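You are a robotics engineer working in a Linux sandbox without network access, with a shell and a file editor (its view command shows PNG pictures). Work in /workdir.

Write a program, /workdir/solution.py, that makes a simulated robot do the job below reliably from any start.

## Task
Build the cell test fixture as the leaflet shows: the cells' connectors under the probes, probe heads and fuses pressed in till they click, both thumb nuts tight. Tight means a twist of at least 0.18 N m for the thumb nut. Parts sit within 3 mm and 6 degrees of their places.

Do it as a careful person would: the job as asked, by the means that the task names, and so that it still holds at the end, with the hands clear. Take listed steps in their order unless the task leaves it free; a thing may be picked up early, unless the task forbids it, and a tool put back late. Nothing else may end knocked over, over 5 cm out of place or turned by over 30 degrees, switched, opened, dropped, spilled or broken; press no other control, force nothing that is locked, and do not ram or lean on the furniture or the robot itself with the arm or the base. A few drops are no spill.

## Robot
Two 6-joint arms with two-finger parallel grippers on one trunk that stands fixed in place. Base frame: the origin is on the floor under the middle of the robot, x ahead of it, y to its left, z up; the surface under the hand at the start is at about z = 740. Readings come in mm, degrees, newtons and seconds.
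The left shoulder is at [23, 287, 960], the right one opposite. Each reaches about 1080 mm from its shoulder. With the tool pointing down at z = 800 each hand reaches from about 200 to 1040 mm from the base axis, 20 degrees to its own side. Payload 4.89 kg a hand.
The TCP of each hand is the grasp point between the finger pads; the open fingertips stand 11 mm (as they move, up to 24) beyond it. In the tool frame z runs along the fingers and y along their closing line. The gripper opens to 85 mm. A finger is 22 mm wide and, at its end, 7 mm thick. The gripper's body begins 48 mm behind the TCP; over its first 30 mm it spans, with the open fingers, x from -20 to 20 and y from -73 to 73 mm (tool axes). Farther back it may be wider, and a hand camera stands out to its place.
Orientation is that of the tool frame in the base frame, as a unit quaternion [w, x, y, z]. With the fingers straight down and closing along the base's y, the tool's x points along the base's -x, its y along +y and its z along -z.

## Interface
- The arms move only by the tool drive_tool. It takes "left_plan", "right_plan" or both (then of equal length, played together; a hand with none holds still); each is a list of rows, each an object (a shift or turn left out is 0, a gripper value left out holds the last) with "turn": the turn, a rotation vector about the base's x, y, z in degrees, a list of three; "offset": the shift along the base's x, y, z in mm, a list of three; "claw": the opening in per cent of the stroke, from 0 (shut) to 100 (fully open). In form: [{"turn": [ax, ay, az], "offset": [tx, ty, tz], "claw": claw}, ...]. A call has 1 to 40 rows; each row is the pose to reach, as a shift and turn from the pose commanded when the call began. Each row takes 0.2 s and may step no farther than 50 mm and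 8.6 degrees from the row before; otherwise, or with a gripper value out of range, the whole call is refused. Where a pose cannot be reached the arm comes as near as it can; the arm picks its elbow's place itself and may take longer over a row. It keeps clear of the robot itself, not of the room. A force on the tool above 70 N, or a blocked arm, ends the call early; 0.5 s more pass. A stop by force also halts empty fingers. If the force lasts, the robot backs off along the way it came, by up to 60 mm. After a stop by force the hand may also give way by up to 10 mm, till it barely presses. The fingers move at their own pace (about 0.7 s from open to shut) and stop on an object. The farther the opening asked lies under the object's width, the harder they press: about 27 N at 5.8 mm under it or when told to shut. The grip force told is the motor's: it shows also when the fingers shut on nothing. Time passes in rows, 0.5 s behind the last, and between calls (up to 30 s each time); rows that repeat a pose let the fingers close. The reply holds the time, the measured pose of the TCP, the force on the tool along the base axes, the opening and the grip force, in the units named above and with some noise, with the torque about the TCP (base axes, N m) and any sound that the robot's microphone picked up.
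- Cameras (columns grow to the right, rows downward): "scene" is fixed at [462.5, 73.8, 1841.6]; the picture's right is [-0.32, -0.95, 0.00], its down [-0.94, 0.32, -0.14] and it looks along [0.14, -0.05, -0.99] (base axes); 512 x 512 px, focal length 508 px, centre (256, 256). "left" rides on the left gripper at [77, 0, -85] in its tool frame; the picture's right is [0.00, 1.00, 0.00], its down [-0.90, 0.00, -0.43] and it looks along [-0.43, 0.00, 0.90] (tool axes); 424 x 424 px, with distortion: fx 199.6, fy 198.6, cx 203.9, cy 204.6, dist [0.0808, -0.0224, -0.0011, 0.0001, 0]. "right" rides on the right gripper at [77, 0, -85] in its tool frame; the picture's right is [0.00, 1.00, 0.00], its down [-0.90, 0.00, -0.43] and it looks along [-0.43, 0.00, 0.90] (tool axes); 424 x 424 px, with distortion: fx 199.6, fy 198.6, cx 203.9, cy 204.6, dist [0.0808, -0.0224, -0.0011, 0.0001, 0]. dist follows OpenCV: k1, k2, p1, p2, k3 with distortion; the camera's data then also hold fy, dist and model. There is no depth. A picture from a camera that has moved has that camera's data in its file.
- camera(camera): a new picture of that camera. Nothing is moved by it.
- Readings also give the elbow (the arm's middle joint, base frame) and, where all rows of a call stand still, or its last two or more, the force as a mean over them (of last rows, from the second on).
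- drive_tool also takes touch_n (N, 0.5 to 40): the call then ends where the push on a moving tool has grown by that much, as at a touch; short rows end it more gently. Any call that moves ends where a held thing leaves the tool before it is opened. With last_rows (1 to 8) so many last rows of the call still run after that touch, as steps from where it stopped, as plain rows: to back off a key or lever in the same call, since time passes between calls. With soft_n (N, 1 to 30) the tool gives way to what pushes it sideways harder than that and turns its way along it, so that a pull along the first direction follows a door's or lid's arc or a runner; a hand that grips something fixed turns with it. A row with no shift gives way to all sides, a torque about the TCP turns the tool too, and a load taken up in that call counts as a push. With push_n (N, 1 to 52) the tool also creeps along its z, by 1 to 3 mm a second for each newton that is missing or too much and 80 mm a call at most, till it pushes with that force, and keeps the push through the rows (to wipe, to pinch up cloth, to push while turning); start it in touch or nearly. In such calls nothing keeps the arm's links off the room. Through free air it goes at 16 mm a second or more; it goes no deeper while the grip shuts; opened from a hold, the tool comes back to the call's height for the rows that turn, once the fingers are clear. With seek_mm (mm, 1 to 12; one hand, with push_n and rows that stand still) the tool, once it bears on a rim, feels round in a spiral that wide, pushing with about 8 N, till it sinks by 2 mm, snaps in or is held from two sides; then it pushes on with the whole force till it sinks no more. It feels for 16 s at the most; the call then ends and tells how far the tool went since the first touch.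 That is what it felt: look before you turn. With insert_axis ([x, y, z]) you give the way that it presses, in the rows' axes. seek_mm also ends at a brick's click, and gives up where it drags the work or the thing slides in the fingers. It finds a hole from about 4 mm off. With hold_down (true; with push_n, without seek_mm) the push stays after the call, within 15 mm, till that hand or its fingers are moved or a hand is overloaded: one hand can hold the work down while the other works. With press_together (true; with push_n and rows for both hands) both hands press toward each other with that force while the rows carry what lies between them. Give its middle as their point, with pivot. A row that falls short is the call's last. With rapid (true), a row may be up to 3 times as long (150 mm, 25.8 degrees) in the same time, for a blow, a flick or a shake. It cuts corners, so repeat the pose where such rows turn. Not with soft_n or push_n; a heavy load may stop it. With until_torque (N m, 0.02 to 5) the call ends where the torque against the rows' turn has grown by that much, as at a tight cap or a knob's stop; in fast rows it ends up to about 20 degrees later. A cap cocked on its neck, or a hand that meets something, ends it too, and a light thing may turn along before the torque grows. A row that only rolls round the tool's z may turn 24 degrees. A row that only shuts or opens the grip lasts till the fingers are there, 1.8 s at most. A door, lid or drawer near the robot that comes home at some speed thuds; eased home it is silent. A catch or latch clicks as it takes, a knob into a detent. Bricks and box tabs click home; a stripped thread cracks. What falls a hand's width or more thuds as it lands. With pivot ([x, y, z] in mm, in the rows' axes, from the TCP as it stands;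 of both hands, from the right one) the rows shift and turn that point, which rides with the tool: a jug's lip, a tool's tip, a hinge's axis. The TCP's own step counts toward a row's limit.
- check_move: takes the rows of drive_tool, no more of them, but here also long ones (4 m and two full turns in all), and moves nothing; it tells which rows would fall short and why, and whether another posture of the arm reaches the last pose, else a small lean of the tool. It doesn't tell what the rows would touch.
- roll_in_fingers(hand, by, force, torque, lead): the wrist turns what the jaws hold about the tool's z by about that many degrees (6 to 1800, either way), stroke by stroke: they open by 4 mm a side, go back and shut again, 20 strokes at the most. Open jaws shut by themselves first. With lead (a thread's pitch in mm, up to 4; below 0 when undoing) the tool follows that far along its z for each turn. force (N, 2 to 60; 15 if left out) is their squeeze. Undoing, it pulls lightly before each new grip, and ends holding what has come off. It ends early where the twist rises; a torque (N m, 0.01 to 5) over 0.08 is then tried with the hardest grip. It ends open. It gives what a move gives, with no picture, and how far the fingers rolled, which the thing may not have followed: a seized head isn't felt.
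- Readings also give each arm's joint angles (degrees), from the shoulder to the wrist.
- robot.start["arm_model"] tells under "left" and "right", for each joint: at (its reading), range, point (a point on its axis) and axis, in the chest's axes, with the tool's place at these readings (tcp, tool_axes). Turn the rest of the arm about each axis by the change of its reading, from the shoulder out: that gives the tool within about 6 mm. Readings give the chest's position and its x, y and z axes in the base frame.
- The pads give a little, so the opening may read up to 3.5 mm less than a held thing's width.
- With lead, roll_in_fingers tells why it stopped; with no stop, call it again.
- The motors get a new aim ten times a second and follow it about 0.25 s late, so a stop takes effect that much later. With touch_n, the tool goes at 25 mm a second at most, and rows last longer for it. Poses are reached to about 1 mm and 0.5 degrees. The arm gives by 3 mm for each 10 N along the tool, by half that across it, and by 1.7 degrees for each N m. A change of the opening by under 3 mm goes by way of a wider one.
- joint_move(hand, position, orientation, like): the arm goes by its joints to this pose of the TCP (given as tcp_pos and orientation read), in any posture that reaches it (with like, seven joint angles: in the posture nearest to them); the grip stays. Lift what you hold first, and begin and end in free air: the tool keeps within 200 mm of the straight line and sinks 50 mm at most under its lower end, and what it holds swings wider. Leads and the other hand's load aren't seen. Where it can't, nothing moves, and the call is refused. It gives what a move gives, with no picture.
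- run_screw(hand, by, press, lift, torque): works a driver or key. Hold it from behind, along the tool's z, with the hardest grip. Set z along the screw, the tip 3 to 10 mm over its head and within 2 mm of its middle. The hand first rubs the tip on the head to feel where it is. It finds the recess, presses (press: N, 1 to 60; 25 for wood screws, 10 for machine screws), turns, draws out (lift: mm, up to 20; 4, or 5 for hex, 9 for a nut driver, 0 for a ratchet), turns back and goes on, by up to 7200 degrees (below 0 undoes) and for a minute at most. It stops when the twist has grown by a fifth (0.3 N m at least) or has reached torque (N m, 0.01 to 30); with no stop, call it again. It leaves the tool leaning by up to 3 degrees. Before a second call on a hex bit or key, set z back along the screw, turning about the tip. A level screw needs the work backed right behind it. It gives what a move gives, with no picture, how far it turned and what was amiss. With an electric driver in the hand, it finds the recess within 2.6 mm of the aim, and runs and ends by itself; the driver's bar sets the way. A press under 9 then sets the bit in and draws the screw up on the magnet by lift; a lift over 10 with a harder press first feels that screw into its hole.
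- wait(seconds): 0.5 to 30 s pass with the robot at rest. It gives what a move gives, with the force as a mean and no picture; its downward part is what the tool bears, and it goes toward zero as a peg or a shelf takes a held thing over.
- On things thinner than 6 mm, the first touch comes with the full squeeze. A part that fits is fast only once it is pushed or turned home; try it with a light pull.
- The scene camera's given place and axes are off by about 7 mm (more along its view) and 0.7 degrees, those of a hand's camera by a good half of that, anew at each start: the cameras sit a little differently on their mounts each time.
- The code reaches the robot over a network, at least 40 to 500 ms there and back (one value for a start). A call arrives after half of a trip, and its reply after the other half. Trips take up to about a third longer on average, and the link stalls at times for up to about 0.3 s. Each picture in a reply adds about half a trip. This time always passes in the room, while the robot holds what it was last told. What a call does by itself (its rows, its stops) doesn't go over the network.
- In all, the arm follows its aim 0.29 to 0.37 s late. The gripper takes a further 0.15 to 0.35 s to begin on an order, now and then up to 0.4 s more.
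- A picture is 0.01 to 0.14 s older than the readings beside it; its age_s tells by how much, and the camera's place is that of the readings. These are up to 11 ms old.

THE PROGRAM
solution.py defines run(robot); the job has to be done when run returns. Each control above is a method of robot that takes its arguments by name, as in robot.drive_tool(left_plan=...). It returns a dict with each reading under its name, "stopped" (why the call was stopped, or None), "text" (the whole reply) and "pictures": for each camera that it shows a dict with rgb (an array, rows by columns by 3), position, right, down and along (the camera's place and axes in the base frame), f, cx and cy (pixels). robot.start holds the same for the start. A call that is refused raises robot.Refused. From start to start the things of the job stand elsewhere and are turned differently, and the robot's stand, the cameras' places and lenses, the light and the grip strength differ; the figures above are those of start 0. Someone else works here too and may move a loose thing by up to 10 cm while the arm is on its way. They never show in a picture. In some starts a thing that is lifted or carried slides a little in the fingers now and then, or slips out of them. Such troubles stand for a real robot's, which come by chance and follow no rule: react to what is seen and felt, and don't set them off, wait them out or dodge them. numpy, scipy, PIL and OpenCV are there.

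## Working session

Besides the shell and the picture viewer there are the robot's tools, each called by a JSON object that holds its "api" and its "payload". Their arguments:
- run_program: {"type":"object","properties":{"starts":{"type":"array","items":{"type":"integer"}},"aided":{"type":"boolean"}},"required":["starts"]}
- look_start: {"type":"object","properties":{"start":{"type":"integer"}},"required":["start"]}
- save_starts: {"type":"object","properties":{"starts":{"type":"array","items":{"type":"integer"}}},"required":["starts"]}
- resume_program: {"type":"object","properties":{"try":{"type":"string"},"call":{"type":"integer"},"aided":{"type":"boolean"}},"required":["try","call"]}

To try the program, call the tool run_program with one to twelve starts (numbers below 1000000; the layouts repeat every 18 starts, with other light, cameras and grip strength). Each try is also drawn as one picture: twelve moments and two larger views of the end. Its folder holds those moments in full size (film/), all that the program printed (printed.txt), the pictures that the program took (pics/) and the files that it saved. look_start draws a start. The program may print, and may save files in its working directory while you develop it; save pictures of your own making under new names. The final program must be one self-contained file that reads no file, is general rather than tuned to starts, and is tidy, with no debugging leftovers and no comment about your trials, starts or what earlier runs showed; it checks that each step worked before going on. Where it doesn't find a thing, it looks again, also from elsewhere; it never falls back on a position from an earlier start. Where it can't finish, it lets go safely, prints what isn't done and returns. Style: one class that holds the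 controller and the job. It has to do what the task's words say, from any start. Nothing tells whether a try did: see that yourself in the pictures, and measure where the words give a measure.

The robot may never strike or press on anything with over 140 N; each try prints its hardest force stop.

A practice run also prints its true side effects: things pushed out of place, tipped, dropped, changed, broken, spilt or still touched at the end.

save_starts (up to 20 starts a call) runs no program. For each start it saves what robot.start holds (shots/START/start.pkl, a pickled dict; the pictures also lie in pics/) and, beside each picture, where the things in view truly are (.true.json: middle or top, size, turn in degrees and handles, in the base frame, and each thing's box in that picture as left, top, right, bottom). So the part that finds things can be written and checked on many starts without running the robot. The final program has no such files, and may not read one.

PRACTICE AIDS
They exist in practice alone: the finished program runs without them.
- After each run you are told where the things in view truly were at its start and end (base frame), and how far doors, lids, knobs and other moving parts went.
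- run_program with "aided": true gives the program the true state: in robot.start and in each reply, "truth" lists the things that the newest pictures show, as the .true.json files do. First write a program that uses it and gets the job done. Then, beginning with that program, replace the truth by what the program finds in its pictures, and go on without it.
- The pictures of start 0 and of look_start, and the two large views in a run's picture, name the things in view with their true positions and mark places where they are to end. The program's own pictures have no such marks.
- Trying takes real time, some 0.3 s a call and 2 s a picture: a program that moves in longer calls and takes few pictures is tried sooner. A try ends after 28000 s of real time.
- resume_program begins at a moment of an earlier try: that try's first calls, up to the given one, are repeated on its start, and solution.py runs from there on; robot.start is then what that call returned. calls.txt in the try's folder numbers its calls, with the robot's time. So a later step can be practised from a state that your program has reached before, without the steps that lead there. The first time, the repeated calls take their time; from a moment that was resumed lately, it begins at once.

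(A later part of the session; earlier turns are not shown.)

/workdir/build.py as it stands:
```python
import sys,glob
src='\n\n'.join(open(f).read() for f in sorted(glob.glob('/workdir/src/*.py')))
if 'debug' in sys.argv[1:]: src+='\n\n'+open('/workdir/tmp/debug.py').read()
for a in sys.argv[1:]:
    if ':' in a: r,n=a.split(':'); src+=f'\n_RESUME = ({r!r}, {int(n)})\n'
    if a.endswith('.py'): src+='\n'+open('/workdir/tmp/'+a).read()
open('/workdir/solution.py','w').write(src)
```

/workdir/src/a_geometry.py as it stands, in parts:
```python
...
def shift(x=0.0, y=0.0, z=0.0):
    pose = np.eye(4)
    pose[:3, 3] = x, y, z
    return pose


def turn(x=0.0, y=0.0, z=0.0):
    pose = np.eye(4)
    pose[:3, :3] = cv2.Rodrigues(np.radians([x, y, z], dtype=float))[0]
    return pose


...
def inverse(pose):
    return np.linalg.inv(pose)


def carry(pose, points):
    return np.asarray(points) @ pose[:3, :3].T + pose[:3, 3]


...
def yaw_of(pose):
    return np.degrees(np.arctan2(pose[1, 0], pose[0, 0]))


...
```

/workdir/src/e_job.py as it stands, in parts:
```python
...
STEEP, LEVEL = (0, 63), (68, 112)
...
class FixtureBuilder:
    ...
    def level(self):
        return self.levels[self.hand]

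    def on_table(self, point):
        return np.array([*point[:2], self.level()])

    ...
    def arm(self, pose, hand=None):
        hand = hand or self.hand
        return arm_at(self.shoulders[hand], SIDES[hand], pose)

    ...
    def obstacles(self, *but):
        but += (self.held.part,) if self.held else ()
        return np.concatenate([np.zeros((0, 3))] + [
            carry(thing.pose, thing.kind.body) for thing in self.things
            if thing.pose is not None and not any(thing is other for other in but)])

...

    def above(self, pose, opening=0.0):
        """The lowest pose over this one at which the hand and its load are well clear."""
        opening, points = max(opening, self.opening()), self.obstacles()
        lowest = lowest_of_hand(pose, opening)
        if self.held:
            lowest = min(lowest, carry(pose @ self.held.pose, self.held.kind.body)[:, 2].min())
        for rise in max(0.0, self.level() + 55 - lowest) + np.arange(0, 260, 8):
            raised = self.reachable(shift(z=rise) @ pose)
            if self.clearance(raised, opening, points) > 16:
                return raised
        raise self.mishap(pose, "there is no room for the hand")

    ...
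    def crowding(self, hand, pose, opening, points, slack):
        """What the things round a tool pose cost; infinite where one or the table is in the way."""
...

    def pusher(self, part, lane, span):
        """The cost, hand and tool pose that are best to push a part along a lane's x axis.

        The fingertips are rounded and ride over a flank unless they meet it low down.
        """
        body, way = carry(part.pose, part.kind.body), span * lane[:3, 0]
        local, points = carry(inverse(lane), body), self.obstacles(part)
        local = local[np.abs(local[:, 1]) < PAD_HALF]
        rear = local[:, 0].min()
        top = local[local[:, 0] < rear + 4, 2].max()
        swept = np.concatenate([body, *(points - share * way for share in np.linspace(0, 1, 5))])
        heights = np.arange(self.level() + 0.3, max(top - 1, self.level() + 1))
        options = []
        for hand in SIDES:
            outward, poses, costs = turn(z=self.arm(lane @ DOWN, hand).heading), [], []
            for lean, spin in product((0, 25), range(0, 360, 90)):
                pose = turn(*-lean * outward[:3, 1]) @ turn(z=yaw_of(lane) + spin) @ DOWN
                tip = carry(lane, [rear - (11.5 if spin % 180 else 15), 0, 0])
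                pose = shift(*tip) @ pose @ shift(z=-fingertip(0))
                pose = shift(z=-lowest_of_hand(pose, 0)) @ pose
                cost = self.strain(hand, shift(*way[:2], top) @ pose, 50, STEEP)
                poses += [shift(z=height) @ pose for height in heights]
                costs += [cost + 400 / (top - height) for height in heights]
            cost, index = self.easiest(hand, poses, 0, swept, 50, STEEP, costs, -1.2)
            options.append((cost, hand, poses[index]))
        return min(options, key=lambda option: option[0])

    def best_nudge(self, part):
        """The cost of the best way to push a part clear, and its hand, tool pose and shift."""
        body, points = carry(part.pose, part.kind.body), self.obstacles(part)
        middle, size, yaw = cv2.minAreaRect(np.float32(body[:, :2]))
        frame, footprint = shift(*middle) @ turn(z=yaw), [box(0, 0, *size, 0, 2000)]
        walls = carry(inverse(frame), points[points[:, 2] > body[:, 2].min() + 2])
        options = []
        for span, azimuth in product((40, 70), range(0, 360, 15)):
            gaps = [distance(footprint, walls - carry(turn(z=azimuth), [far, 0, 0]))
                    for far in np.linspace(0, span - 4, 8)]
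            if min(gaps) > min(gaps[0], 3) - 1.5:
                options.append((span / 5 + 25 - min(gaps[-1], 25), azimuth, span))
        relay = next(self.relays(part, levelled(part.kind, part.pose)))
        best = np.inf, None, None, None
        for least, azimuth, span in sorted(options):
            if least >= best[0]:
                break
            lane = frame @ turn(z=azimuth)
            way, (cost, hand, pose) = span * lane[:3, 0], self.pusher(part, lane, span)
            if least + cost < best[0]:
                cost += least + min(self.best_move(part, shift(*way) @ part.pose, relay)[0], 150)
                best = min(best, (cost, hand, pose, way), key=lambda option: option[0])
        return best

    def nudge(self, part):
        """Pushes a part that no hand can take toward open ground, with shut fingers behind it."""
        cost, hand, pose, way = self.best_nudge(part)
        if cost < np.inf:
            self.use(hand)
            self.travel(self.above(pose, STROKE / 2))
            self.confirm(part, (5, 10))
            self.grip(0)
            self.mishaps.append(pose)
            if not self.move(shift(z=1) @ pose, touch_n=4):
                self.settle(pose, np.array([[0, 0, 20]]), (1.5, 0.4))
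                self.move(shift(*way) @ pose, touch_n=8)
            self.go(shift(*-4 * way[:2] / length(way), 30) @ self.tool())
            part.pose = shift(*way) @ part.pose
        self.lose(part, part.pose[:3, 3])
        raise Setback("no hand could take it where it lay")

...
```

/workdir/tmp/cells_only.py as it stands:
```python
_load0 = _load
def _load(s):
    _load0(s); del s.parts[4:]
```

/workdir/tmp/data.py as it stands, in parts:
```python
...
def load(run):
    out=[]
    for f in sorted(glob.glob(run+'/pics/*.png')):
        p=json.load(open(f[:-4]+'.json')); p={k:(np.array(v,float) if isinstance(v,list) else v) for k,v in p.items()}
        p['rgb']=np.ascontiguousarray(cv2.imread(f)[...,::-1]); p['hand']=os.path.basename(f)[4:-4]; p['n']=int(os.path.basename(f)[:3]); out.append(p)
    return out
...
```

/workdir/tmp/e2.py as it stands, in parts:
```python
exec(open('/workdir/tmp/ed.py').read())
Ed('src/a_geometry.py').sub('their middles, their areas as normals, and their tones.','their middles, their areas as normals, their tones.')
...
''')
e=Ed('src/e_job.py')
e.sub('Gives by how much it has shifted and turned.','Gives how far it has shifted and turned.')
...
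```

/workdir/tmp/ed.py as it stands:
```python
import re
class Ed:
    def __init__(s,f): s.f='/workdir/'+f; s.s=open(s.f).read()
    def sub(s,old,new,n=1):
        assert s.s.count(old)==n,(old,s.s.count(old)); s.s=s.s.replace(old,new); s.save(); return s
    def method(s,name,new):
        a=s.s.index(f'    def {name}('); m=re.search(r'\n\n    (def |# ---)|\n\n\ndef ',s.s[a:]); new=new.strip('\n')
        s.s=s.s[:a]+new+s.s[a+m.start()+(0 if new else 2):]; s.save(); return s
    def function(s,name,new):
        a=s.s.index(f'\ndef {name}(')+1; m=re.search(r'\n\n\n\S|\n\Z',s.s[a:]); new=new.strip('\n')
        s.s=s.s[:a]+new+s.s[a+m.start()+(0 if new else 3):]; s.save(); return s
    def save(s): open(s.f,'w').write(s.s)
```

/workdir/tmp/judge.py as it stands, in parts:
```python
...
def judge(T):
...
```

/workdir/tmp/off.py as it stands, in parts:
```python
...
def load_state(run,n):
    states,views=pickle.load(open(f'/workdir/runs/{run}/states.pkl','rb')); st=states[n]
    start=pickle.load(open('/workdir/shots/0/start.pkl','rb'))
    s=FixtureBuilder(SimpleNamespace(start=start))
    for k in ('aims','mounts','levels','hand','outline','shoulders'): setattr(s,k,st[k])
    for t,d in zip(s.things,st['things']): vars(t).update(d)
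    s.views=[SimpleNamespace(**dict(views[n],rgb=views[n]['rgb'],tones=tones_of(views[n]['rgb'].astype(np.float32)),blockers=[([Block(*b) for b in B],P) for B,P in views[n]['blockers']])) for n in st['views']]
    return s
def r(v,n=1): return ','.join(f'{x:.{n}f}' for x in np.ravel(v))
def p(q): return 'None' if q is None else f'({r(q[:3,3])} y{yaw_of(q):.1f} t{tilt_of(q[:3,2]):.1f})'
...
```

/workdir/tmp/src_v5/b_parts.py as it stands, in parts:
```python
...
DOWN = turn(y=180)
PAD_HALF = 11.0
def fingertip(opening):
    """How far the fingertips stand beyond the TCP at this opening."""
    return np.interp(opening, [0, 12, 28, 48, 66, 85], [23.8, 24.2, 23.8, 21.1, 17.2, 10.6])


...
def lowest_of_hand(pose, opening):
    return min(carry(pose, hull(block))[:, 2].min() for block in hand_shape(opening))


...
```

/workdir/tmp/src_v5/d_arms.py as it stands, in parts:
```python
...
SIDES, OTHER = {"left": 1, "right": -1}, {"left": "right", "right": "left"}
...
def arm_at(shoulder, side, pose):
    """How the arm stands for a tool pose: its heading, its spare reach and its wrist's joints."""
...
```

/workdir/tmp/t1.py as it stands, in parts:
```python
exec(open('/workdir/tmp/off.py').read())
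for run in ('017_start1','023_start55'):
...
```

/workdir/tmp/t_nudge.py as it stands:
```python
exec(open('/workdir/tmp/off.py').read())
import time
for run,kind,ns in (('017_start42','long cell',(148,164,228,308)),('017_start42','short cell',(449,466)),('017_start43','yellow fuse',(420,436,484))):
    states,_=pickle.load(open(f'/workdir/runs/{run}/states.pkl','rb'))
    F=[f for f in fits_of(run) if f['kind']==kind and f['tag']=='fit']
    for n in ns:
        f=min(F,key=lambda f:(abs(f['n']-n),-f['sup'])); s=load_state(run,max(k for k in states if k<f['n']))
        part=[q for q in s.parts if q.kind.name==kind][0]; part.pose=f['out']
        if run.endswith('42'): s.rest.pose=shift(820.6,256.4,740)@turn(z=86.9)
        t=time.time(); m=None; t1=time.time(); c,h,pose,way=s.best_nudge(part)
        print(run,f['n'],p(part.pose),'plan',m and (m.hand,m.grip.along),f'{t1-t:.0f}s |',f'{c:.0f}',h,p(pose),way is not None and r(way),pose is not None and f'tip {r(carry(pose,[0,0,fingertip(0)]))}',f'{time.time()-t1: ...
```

View /workdir/runs/023_start55/film.png

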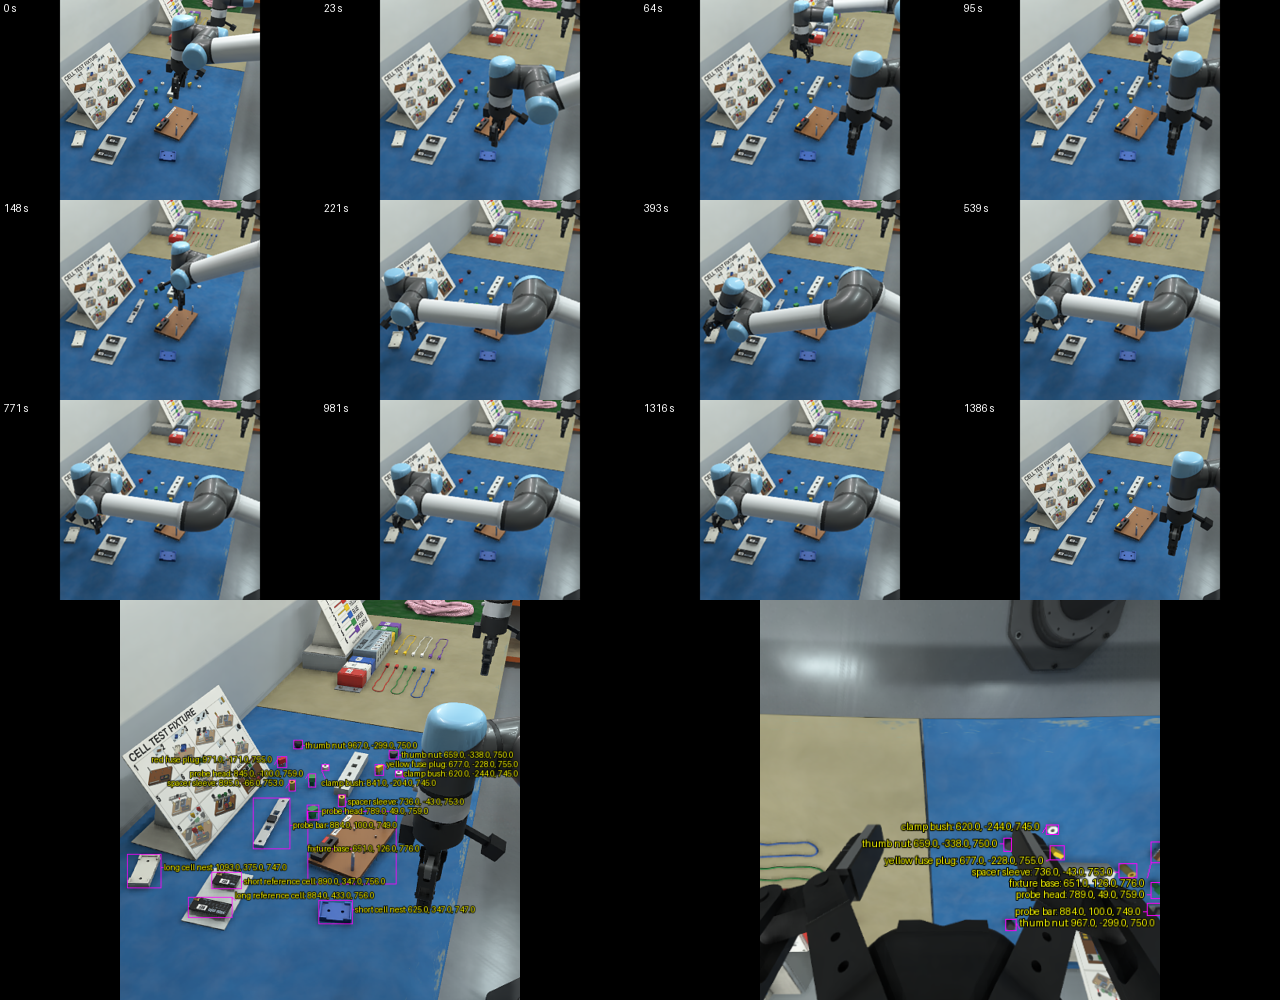

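```bash
cd /workdir; cat > tmp/t2.py <<'EOF'
exec(open('/workdir/tmp/off.py').read())
# smallest spare at which the tool really stood, over all logged fits
out=[]
for f in sorted(glob.glob('/workdir/runs/02[23]_*/fits.pkl')+glob.glob('/workdir/runs/017_*/fits.pkl')):
    run=f.split('/')[-2]; st=pickle.load(open(f.replace('fits','states'),'rb'))[0]
    if not st: continue
    sh=st[min(st)]['shoulders']
    F=pickle.load(open(f,'rb')); v=[(arm_at(sh[x['views'][0]['hand']],SIDES[x['views'][0]['hand']],x['tool']).spare,x['kind'],x['tag']) for x in F]
    print(run,[(round(a),b,c) for a,b,c in sorted(v)[:2]], r(sh['left']))
EOF
python3 tmp/t2.py; sed -n 78,92p runs/023_start55/log.txt | cut -c1-200
```

```text
017_start1 [(-5, 'long nest', 'GRIP'), (-1, 'long nest', 'fit')] 60.0,419.8,959.8
017_start39 [(23, 'bush', 'fit'), (26, 'bush', 'GRIP')] 60.0,420.2,960.1
017_start40 [(13, 'bush', 'fit'), (18, 'bush', 'fit')] 60.0,419.8,959.8
017_start42 [(15, 'bar', 'fit'), (20, 'bar', 'GRIP')] 60.1,419.9,960.2
017_start43 [(24, 'yellow fuse', 'fit'), (28, 'bush', 'fit')] 59.9,420.0,960.0
017_start46 [(0, 'sleeve', 'fit'), (1, 'sleeve', 'fit')] 60.0,419.8,959.9
022_start30 [(39, 'base', 'fit'), (39, 'probe head', 'HOLD')] 60.1,420.1,960.1
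022_start31 [(28, 'thumb nut', 'fit'), (33, 'thumb nut', 'fit')] 60.0,420.0,959.8
022_start33 [(26, 'bar', 'fit'), (26, 'bar', 'fit')] 60.1,420.0,960.1
022_start34 [(-2, 'yellow fuse', 'fit'), (-2, 'yellow fuse', 'GRIP')] 60.1,420.1,959.8
022_start35 [(11, 'base', 'fit'), (11, 'bush', 'HOLD')] 60.0,420.0,960.0
022_start46 [(1, 'sleeve', 'fit'), (3, 'sleeve', 'fit')] 60.0,419.8,959.9
023_start36 [(5, 'base', 'fit'), (5, 'yellow fuse', 'HOLD')] 60.0,420.2,960.1
023_start38 [(1, 'short nest', 'fit'), (2, 'short nest', 'fit')] 60.2,419.9,960.0
023_start41 [(-1, 'bush', 'fit'), (0, 'bush', 'GRIP')] 59.8,420.1,960.0
023_start44 [(7, 'bush', 'fit'), (16, 'bush', 'GRIP')] 60.1,420.0,959.9
023_start45 [(11, 'bush', 'fit'), (14, 'bush', 'GRIP')] 60.0,419.9,960.1
023_start47 [(45, 'bar', 'fit'), (45, 'bar', 'GRIP')] 59.9,420.0,960.0
023_start50 [(-4, 'probe head', 'GRIP'), (2, 'probe head', 'fit')] 60.1,420.0,960.0
023_start55 [(39, 'long nest', 'fit'), (52, 'long nest', 'fit')] 60.0,419.9,959.9
023_start57 [(24, 'bush', 'fit'), (28, 'bush', 'GRIP')] 60.0,420.1,960.0
023_start58 [(14, 'bush', 'fit'), (15, 'probe head', 'fit')] 60.0,420.1,959.8
023_start60 [(17, 'bar', 'fit'), (21, 'bar', 'fit')] 60.0,420.1,959.9
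023_start61 [(26, 'bush', 'fit'), (29, 'bush', 'fit')] 59.9,420.0,959.8
== long nest at #64 t=160.6 cpu 37
  PLAN none
  DRAG 258 left (1010.1,334.6,767.5 y149.0 t155.0) [18.95911708 35.22146902  0.        ] 17s
  #65 l driv n23 330.2,194.3,-0.3  -> 980.3,316.6,909.8 F 0.5,0.3,-0.1 T -0.01,-0.01,0.00 w 85.0 0.1 
  #66 l driv n3 30.0,17.7,-0.0  -> 1009.6,334.5,909.5 F 1.1,0.7,-0.2 T -0.01,-0.02,0.01 w 85.0 0.0 
  #67 l driv n4 0.2,0.0,-81.1  -> 1009.9,335.1,828.8 F -0.1,-0.2,0.1 T 0.03,0.00,-0.02 w 85.0 0.0 
    fit long nest v68 (1047.8,385.1,740.3 y21.8 t0.0) sup 0.80 d -1.0,1.0,0.3 rot -1.8,1.2,-4.6 err -0.2,0.1,0.5 yaw -0.2 tilt 0
  #69 l driv n2 claw0  -> 1009.9,335.1,829.0 F 0.5,0.1,-0.5 T -0.01,-0.01,0.01 w 0.0 33.2 
  #70 l driv n3 0.1,-0.3,-60.1 {'touch_n': 4} -> 1010.0,335.5,769.9 F 0.5,0.0,0.1 T 0.05,-0.02,0.02 w 0.0 33.4 
  #71 l driv n2 0.0,-0.5,-1.5 {'touch_n': 6} -> 1010.4,334.1,767.9 F 0.2,0.4,-0.7 T 0.00,-0.02,0.00 w 0.0 34.1 
  #72 l driv n3 18.8,35.5,-0.3 {'touch_n': 8} -> 1025.2,364.1,769.1 F 0.3,-0.5,0.8 T -0.02,0.00,0.02 w 0.0 33.7 stopped in row 3 (left hand): the force on the tool changed by as much as was asked; the
  #73 l driv n2 -1.9,-3.5,30.0  -> 1024.0,360.2,799.0 F 0.5,0.9,0.1 T -0.02,0.00,-0.02 w 0.0 33.3 
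!! long nest: no hand could take it where it lay
== long nest at #73 t=211.7 cpu 61
  #74 l driv n2 0.3,-0.2,23.1  -> 1024.8,359.1,821.9 F -0.3,-0.4,-0.6 T 0.04,0.03,-0.03 w 0.0 34.3 
```

```bash
cd /workdir && cat > tmp/e3.py <<'EOF'
exec(open('/workdir/tmp/ed.py').read())
e=Ed('src/e_job.py')
e.method('pusher','''
    def pusher(self, part, lane, span):
        """The cost, hand and tool pose that are best to push a part along a lane's x axis.

        The fingertips are rounded and ride over a flank unless they meet it low down.
        """
        body, way = carry(part.pose, part.kind.body), span * lane[:3, 0]
        local, points = carry(inverse(lane), body), self.obstacles(part)
        local = local[np.abs(local[:, 1]) < PAD_HALF]
        rear = local[:, 0].min()
        top = max(local[local[:, 0] < rear + 4, 2].max(), self.level() + 2)
        swept = np.concatenate([body, *(points - share * way for share in np.linspace(0, 1, 5))])
        best = np.inf, None, None
        for lean, hand, spin in product((0, 25, 45), SIDES, range(0, 360, 90)):
            outward = turn(z=self.arm(lane @ DOWN, hand).heading)
            pose = turn(*-lean * outward[:3, 1]) @ turn(z=yaw_of(lane) + spin) @ DOWN
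            overhang = max(0, pose[:3, 2] @ lane[:3, 0] / pose[2, 2]) * (top - self.level())
            tip = carry(lane, [rear - overhang - (12 if spin % 180 else 15.5), 0, 0])
            pose = shift(*tip) @ pose @ shift(z=-fingertip(0))
            pose = shift(z=-lowest_of_hand(pose, 0)) @ pose
            strain = sum(self.strain(hand, shift(*end[:2], top) @ pose, 50, STEEP)
                         for end in (0 * way, way))
            for height in np.arange(self.level() + 0.3, top - 1):
                cost, low = strain + 400 / (top - height), shift(z=height) @ pose
                if cost + 2 < best[0]:
                    cost += self.crowding(hand, low, 0, swept, -1.2)
                    best = min(best, (cost, hand, low), key=lambda option: option[0])
        return best
''')
e.sub('''            if min(gaps) > min(gaps[0], 3) - 1.5:
                options.append((span / 5 + 25 - min(gaps[-1], 25), azimuth, span))
''','''            end = shift(*carry(frame @ turn(z=azimuth), [span, 0, self.level()])) @ DOWN
            spare = max(self.arm(end, hand).spare for hand in SIDES)
            if min(gaps) > min(gaps[0], 3) - 1.5:
                options.append((span / 5 + 25 - min(gaps[-1], 25) - min(spare, 0), azimuth, span))
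''')
e.sub('"""Pushes a part that no hand can take toward open ground, with shut fingers behind it."""','"""Pushes a part that no hand can take to open ground within reach, with shut fingers."""')
EOF
python3 tmp/e3.py; cat > tmp/t_nudge2.py <<'EOF'
exec(open('/workdir/tmp/off.py').read())
import time
states,_=pickle.load(open('/workdir/runs/023_start55/states.pkl','rb')); s=load_state('023_start55',min(states)); part=s.parts[0]
for pose in (part.pose, shift(1056.6,396,740)@turn(z=21), shift(1092,374,740)@turn(z=18)):
    part.pose=pose; t=time.time(); c,h,q,way=s.best_nudge(part)
    print(p(pose),f'{c:.0f}',h,p(q),way is not None and r(way),q is not None and f'tip {r(carry(q,[0,0,fingertip(0)]))} spare {s.arm(q,h).spare:.0f}',f'{time.time()-t:.0f}s',flush=True)
EOF
(python3 tmp/t_nudge2.py > tmp/o1.txt 2>&1 &) ; timeout 500 python3 tmp/t_nudge.py; cat tmp/o1.txt
```

```text
017_start42 148 (824.7,314.2,750.6 y-2.9 t26.3) plan None 0s | 230 left (823.3,285.9,779.2 y177.1 t180.0) 2.0,39.9,0.0 tip 823.3,285.9,755.4 50s
017_start42 164 (824.4,328.9,743.8 y-3.7 t0.8) plan None 0s | 172 left (765.6,332.7,768.2 y176.3 t180.0) 69.9,-4.6,0.0 tip 765.6,332.7,744.4 40s
017_start42 228 (825.6,334.2,743.7 y-3.1 t0.0) plan None 0s | 147 left (764.8,321.5,768.2 y-168.1 t180.0) 68.5,14.4,0.0 tip 764.8,321.5,744.4 37s
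017_start42 308 (827.0,337.8,743.6 y-3.6 t0.0) plan None 0s | 146 left (766.1,325.5,768.2 y-168.6 t180.0) 68.6,13.9,0.0 tip 766.1,325.5,744.4 40s
017_start42 449 (817.7,198.2,751.3 y-3.2 t25.7) plan None 0s | 226 left (819.3,226.9,779.2 y176.8 t180.0) -2.3,-39.9,0.0 tip 819.3,226.9,755.4 52s
017_start42 465 (800.1,182.3,743.7 y-4.6 t0.0) plan None 0s | 151 left (759.5,210.4,768.2 y145.4 t180.0) 32.9,-22.7,0.0 tip 759.5,210.4,744.4 55s
017_start43 420 (654.0,-205.8,747.3 y48.1 t90.0) plan None 0s | 151 right (637.6,-221.6,770.2 y168.1 t180.0) 14.5,68.5,0.0 tip 637.6,-221.6,746.4 97s
017_start43 436 (653.3,-205.6,749.0 y-133.5 t97.9) plan None 0s | 176 left (635.6,-224.5,771.2 y76.5 t180.0) 16.3,68.1,0.0 tip 635.6,-224.5,747.4 74s
(1046.5,384.7,740.0 y16.7 t0.0) 232 left (1073.0,395.9,763.8 y103.5 t135.0) -67.0,-20.1,0.0 tip 1089.7,397.6,747.0 spare 37 33s
(1056.6,396.0,740.0 y21.0 t0.0) 235 left (1087.8,399.2,763.5 y96.1 t135.0) -69.6,-7.3,0.0 tip 1104.5,401.0,746.7 spare 22 39s
(1092.0,374.0,740.0 y18.0 t0.0) 458 left (1042.4,351.2,765.5 y115.6 t135.0) 33.5,21.8,0.0 tip 1059.1,352.6,748.6 spare 65 18s
```

```bash
cd /workdir && cat > tmp/e4.py <<'EOF'
exec(open('/workdir/tmp/ed.py').read())
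e=Ed('src/e_job.py')
e.sub('''            end = shift(*carry(frame @ turn(z=azimuth), [span, 0, self.level()])) @ DOWN
            spare = max(self.arm(end, hand).spare for hand in SIDES)
            if min(gaps) > min(gaps[0], 3) - 1.5:
                options.append((span / 5 + 25 - min(gaps[-1], 25) - min(spare, 0), azimuth, span))
''','''            beyond = self.beyond_reach(carry(frame @ turn(z=azimuth), [span, 0, 0]))
            if min(gaps) > min(gaps[0], 3) - 1.5 and beyond < max(self.beyond_reach(middle), 30):
                options.append((span / 5 + 25 - min(gaps[-1], 25) + beyond, azimuth, span))
''')
e.sub('''    def above(self, pose, opening=0.0):''','''    def beyond_reach(self, point):
        """By how much a point of the table is too far for either hand to point straight down at."""
        pose = shift(*self.on_table(point)) @ DOWN
        return max(0.0, min(-self.arm(pose, hand).spare for hand in SIDES))

    def above(self, pose, opening=0.0):''')
EOF
python3 tmp/e4.py; awk 'length > 100 {print FILENAME": "FNR": "length": "$0}' src/*.py; python3 build.py debug 023_start55:64 cells_only.py
```

```text
(no output)
```

{"api": "resume_program", "payload": {"try": "023_start55", "call": 64, "aided": true}}

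```text
start 55: the program ran to its end; ended at 505 s after 161 calls; force stops 0; side effects: none; picture: runs/024_start55/film.png
truly, at the start (base frame, mm): fixture base middle [651.0, 126.0, 776.0], turned 80.0 degrees; long cell nest middle [1048.0, 385.0, 747.0], turned 22.0 degrees; long reference cell middle [884.0, 433.0, 756.0], turned 4.0 degrees; short cell nest middle [625.0, 347.0, 747.0], turned -76.0 degrees; short reference cell middle [890.0, 347.0, 756.0], turned 4.0 degrees; probe bar middle [884.0, 100.0, 749.0], turned -86.0 degrees; spacer sleeve middle [895.0, -66.0, 753.0], turned -75.0 degrees; clamp bush middle [620.0, -244.0, 745.0], turned -21.0 degrees; spacer sleeve middle [736.0, -43.0, 753.0], turned 119.0 degrees; clamp bush middle [841.0, -204.0, 745.0], turned 124.0 degrees; thumb nut middle [967.0, -299.0, 750.0], turned 77.0 degrees; probe head middle [845.0, -100.0, 759.0], turned -71.0 degrees; thumb nut middle [659.0, -338.0, 750.0], turned 22.0 degrees; probe head middle [789.0, 49.0, 759.0], turned -121.0 degrees; red fuse plug middle [971.0, -171.0, 755.0], turned 55.0 degrees; yellow fuse plug middle [677.0, -228.0, 755.0], turned 61.0 degrees
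truly, at the end (base frame, mm): fixture base middle [651.0, 126.0, 776.0], turned 80.0 degrees; long cell nest middle [635.0, 83.0, 765.0], turned -100.0 degrees; long reference cell middle [634.0, 84.0, 769.0], turned 170.0 degrees; short cell nest middle [632.0, 152.0, 765.0], turned -100.0 degrees; short reference cell middle [632.0, 152.0, 769.0], turned 170.0 degrees; probe bar middle [884.0, 100.0, 749.0], turned -86.0 degrees; spacer sleeve middle [895.0, -66.0, 753.0], turned -75.0 degrees; clamp bush middle [620.0, -244.0, 745.0], turned -21.0 degrees; spacer sleeve middle [736.0, -43.0, 753.0], turned 119.0 degrees; clamp bush middle [841.0, -204.0, 745.0], turned 124.0 degrees; thumb nut middle [967.0, -299.0, 750.0], turned 77.0 degrees; probe head middle [845.0, -100.0, 759.0], turned -71.0 degrees; thumb nut middle [659.0, -338.0, 750.0], turned 22.0 degrees; probe head middle [789.0, 49.0, 759.0], turned -121.0 degrees; red fuse plug middle [971.0, -171.0, 755.0], turned 55.0 degrees; yellow fuse plug middle [677.0, -228.0, 755.0], turned 61.0 degrees
The fixture is built.
```

```bash
cd /workdir; sed -n 1,52p runs/024_start55/log.txt | cut -c1-210
```

```text
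== long nest at #64 t=160.8 cpu 3
  PLAN none
  DRAG 232 left (1073.0,395.9,763.8 y103.5 t135.0) [-67.04505471 -20.12363384   0.        ] 20s
  #65 l driv n23 291.0,187.8,-0.2  -> 941.2,309.8,910.0 F 1.0,-0.2,-0.2 T 0.01,0.00,0.00 w 85.2 0.1 
  #66 l driv n11 132.3,85.4,-0.1  -> 1072.8,395.3,909.6 F 0.6,0.6,-0.5 T 0.04,-0.03,0.03 w 85.2 0.0 
  #67 l driv n3 0.1,0.3,-70.7  -> 1073.6,396.5,839.9 F -0.8,0.4,-0.4 T 0.02,-0.01,-0.02 w 85.2 0.1 
    fit long nest v68 (1048.4,385.5,740.1 y21.8 t0.0) sup 0.75 d 0.3,1.5,1.3 rot -0.7,3.5,-3.6 err 0.4,0.5,0.3 yaw -0.2 tilt 0
    search long nest span 20 0.80 (1048.8,385.4,740.0 y21.7 t0.0)
    fit long nest v68 (1048.4,385.5,740.1 y21.9 t0.0) sup 0.79 d 0.2,-0.2,-0.4 rot -0.0,0.1,-0.1 err 0.4,0.5,0.3 yaw -0.1 tilt 0
  #69 l driv n2 claw0  -> 1073.6,396.6,840.1 F -0.5,0.6,0.5 T 0.01,-0.01,-0.01 w 0.0 32.8 
  #70 l driv n3 -0.3,-0.3,-74.6 {'touch_n': 4} -> 1073.8,395.7,766.5 F 0.4,-0.1,0.2 T 0.04,-0.01,0.03 w 0.0 33.5 
  #71 l driv n2 -0.4,0.1,-1.6 {'touch_n': 6} -> 1072.4,396.3,764.8 F 0.9,-0.3,1.9 T 0.01,-0.01,0.02 w 0.0 33.1 
  #72 l driv n2 0.3,-0.2,-0.8 {'touch_n': 6} -> 1072.6,396.4,764.4 F 1.7,0.6,3.9 T -0.01,-0.06,0.02 w 0.0 33.1 
  #73 l driv n2 0.2,-0.2,0.1 {'touch_n': 6} -> 1073.0,396.1,764.0 F 0.1,2.5,3.2 T 0.01,-0.05,-0.01 w 0.0 33.2 
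  #74 l driv n3 -67.1,-20.2,-0.2 {'touch_n': 8} -> 1005.1,374.1,763.7 F 2.0,1.4,4.3 T 0.04,-0.04,-0.04 w 0.0 32.8 
  #75 l driv n2 3.4,0.3,29.9  -> 1008.9,374.1,792.7 F -0.1,-0.4,0.6 T -0.01,-0.01,-0.03 w 0.0 33.0 
!! long nest: no hand could take it where it lay
== long nest at #75 t=214.8 cpu 28
  #76 l driv n2 -0.0,-0.6,25.3  -> 1008.8,373.3,817.1 F -0.6,-0.1,0.6 T 0.01,-0.01,-0.01 w 0.0 32.9 
  #77 l driv n2 claw100  -> 1008.8,373.3,817.0 F -0.2,-0.4,0.2 T 0.00,0.00,-0.02 w 85.1 0.0 
  #78 l driv n2 -0.0,-0.4,20.9  -> 1009.9,373.7,837.5 F -0.5,0.7,0.2 T -0.03,-0.02,0.00 w 85.1 0.1 
  #79 l driv n13 -42.9,-7.3,1.9  -> 966.0,366.8,839.6 F -0.8,-0.2,0.6 T -0.02,-0.03,0.00 w 85.1 0.1 
  #81 l driv n18 0.2,-0.3,0.2  -> 966.4,366.6,840.5 F 1.3,-0.1,-0.3 T 0.00,0.01,-0.03 w 85.1 0.0 
  #83 l driv n18 0.0,-0.2,-0.2  -> 966.2,366.4,839.1 F -0.2,-0.2,0.0 T -0.01,0.00,0.01 w 85.1 0.0 
    search long nest span 170 0.90 (978.7,362.7,740.0 y20.1 t0.0)
    recognise 10s sup 0.86
  LOCATE True (979.4,363.9,740.3 y19.4 t0.0) err 0.4,-0.1,0.5 yaw -0.6 tilt 0
  PLAN left (0, 48.5, 4.5, 37.6, 5.0) open 14 lean 0/0 from (979.4,363.9,740.3 y-160.6 t0.0) 0s
  #85 l driv n4 0.5,33.1,-0.4  -> 966.0,398.8,838.6 F 0.0,0.0,-0.2 T -0.04,0.00,-0.02 w 85.1 0.0 
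  #86 l driv n2 0.4,0.3,-33.2  -> 966.8,399.4,805.7 F -0.6,0.0,0.7 T 0.02,-0.02,-0.02 w 85.1 0.0 
  #87 l driv n2 claw74  -> 966.9,399.2,805.9 F 0.0,0.1,-0.1 T 0.01,0.02,0.01 w 62.6 0.0 
    fit long nest v88 (979.4,364.1,740.3 y-160.5 t0.0) sup 0.85 d -0.1,-0.1,0.0 rot 0.0,0.0,-0.1 err 0.4,0.1,0.5 yaw -0.5 tilt 0
  #89 l driv n2 -0.1,0.2,-22.1  -> 965.8,398.5,784.0 F -0.4,0.3,0.1 T -0.02,0.01,0.01 w 62.6 0.0 
    fit long nest v90 (979.4,364.0,740.0 y-160.5 t0.0) sup 0.90 d 0.1,0.0,0.2 rot 0.0,0.0,0.0 err 0.4,-0.0,0.2 yaw -0.5 tilt 0
  #91 l driv n2 0.5,0.4,-16.8 {'touch_n': 6} -> 966.5,400.0,768.0 F -0.1,-1.1,-0.5 T 0.02,0.01,0.01 w 62.6 0.1 
  #92 l driv n2 0.2,-0.3,-1.1 {'touch_n': 6} -> 966.9,399.1,767.2 F -0.1,-0.3,0.7 T -0.03,-0.01,0.01 w 62.6 0.1 
  #93 l driv n2 -0.0,0.2,-1.2 {'touch_n': 6} -> 967.5,399.7,765.6 F 0.3,-0.2,0.3 T -0.02,0.05,0.00 w 62.6 0.1 
  #94 l driv n2 claw0  -> 967.4,399.7,765.6 F 0.4,-1.1,0.5 T 0.01,-0.05,0.02 w 48.4 42.3 
    GRIP long nest v95 (979.7,364.2,740.0 y-160.9 t0.2) sup 0.86 d -0.2,0.0,0.1 rot 0.0,-0.1,0.1 err -0.3,0.3,0.2 yaw 0.1 tilt 0
  PLACE base (-45.0,9.5,18.0 y0.0 t0.0) 0s
  #96 l driv n3 0.3,0.1,63.2  -> 967.5,399.4,828.3 F 0.2,0.8,-0.4 T 0.02,0.00,0.03 w 48.4 42.7 
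  #97 l driv n17 -296.5,-323.1,-7.8  -> 672.4,79.6,820.7 F 0.1,-0.1,-1.0 T 0.01,-0.02,0.02 w 48.4 42.4 
    HOLD long nest v98 (635.4,86.2,795.1 y79.8 t0.3) sup 0.97 d -0.0,-0.0,0.1 rot 0.0,-0.0,-0.0 err 0.4,0.2,0.3 yaw -0.2 tilt 0
    fit base v98 (651.9,125.5,740.1 y79.7 t0.0) sup 0.98 d -0.5,0.0,-0.1 rot -0.0,-0.0,0.1 err 0.9,-0.5,0.1 yaw -0.3 tilt 0
  #99 l driv n2 -0.3,-1.7,-20.9  -> 671.4,77.4,799.4 F -0.1,0.6,-1.3 T 0.01,-0.02,-0.02 w 48.4 42.1 
    HOLD long nest v100 (634.7,83.9,773.4 y79.8 t0.3) sup 0.97 d -0.0,-0.0,0.1 rot 0.0,-0.0,-0.0 err 0.6,-0.1,-0.4 yaw -0.2 tilt 0
    fit base v100 (652.0,125.6,740.2 y79.7 t0.0) sup 0.98 d -0.1,0.1,-0.1 rot -0.0,-0.0,0.0 err 1.0,-0.4,0.2 yaw -0.3 tilt 0
  #101 l driv n2 0.1,-0.4,-3.7 {'touch_n': 6} -> 671.8,76.4,795.8 F 0.0,0.5,-0.1 T 0.02,-0.02,0.02 w 48.4 42.8 
  #102 l driv n14 0.0,0.0,0.0 {'push_n': 5} -> 671.8,76.2,783.7 F -1.5,1.1,4.7 T -0.01,-0.04,-0.01 w 48.4 42.5 
  LEFT -0.2
  #103 l driv n2 claw66  -> 671.8,76.2,783.8 F -0.1,0.9,0.3 T 0.01,0.00,-0.03 w 56.6 0.1 
  #104 l driv n2 0.1,-0.1,26.0  -> 671.1,76.0,808.3 F -0.6,-0.3,-0.6 T 0.01,-0.03,-0.01 w 56.6 0.1 
```

```bash
cd /workdir && cp -r src tmp/src_v6 && python3 build.py debug && cat > tmp/sum2.sh <<'EOF'
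#!/bin/bash
cd /workdir; python3 tmp/judge.py "$1" | cut -c1-16 | tr '\n' ';'; echo
for d in runs/$1; do echo "-- $d $(grep END $d/log.txt) seeks $(grep -c seek_mm $d/log.txt) $(tail -2 $d/log.txt | head -1 | cut -c1-60)"; grep -nE '^!!|HANDOVER|DRAG|SETDOWN|Error|pop|crack' $d/log.txt | grep -v 'is built' | cut -c1-70 | head -${2:-8}; done
EOF
chmod +x tmp/sum2.sh
```

```text
(no output)
```

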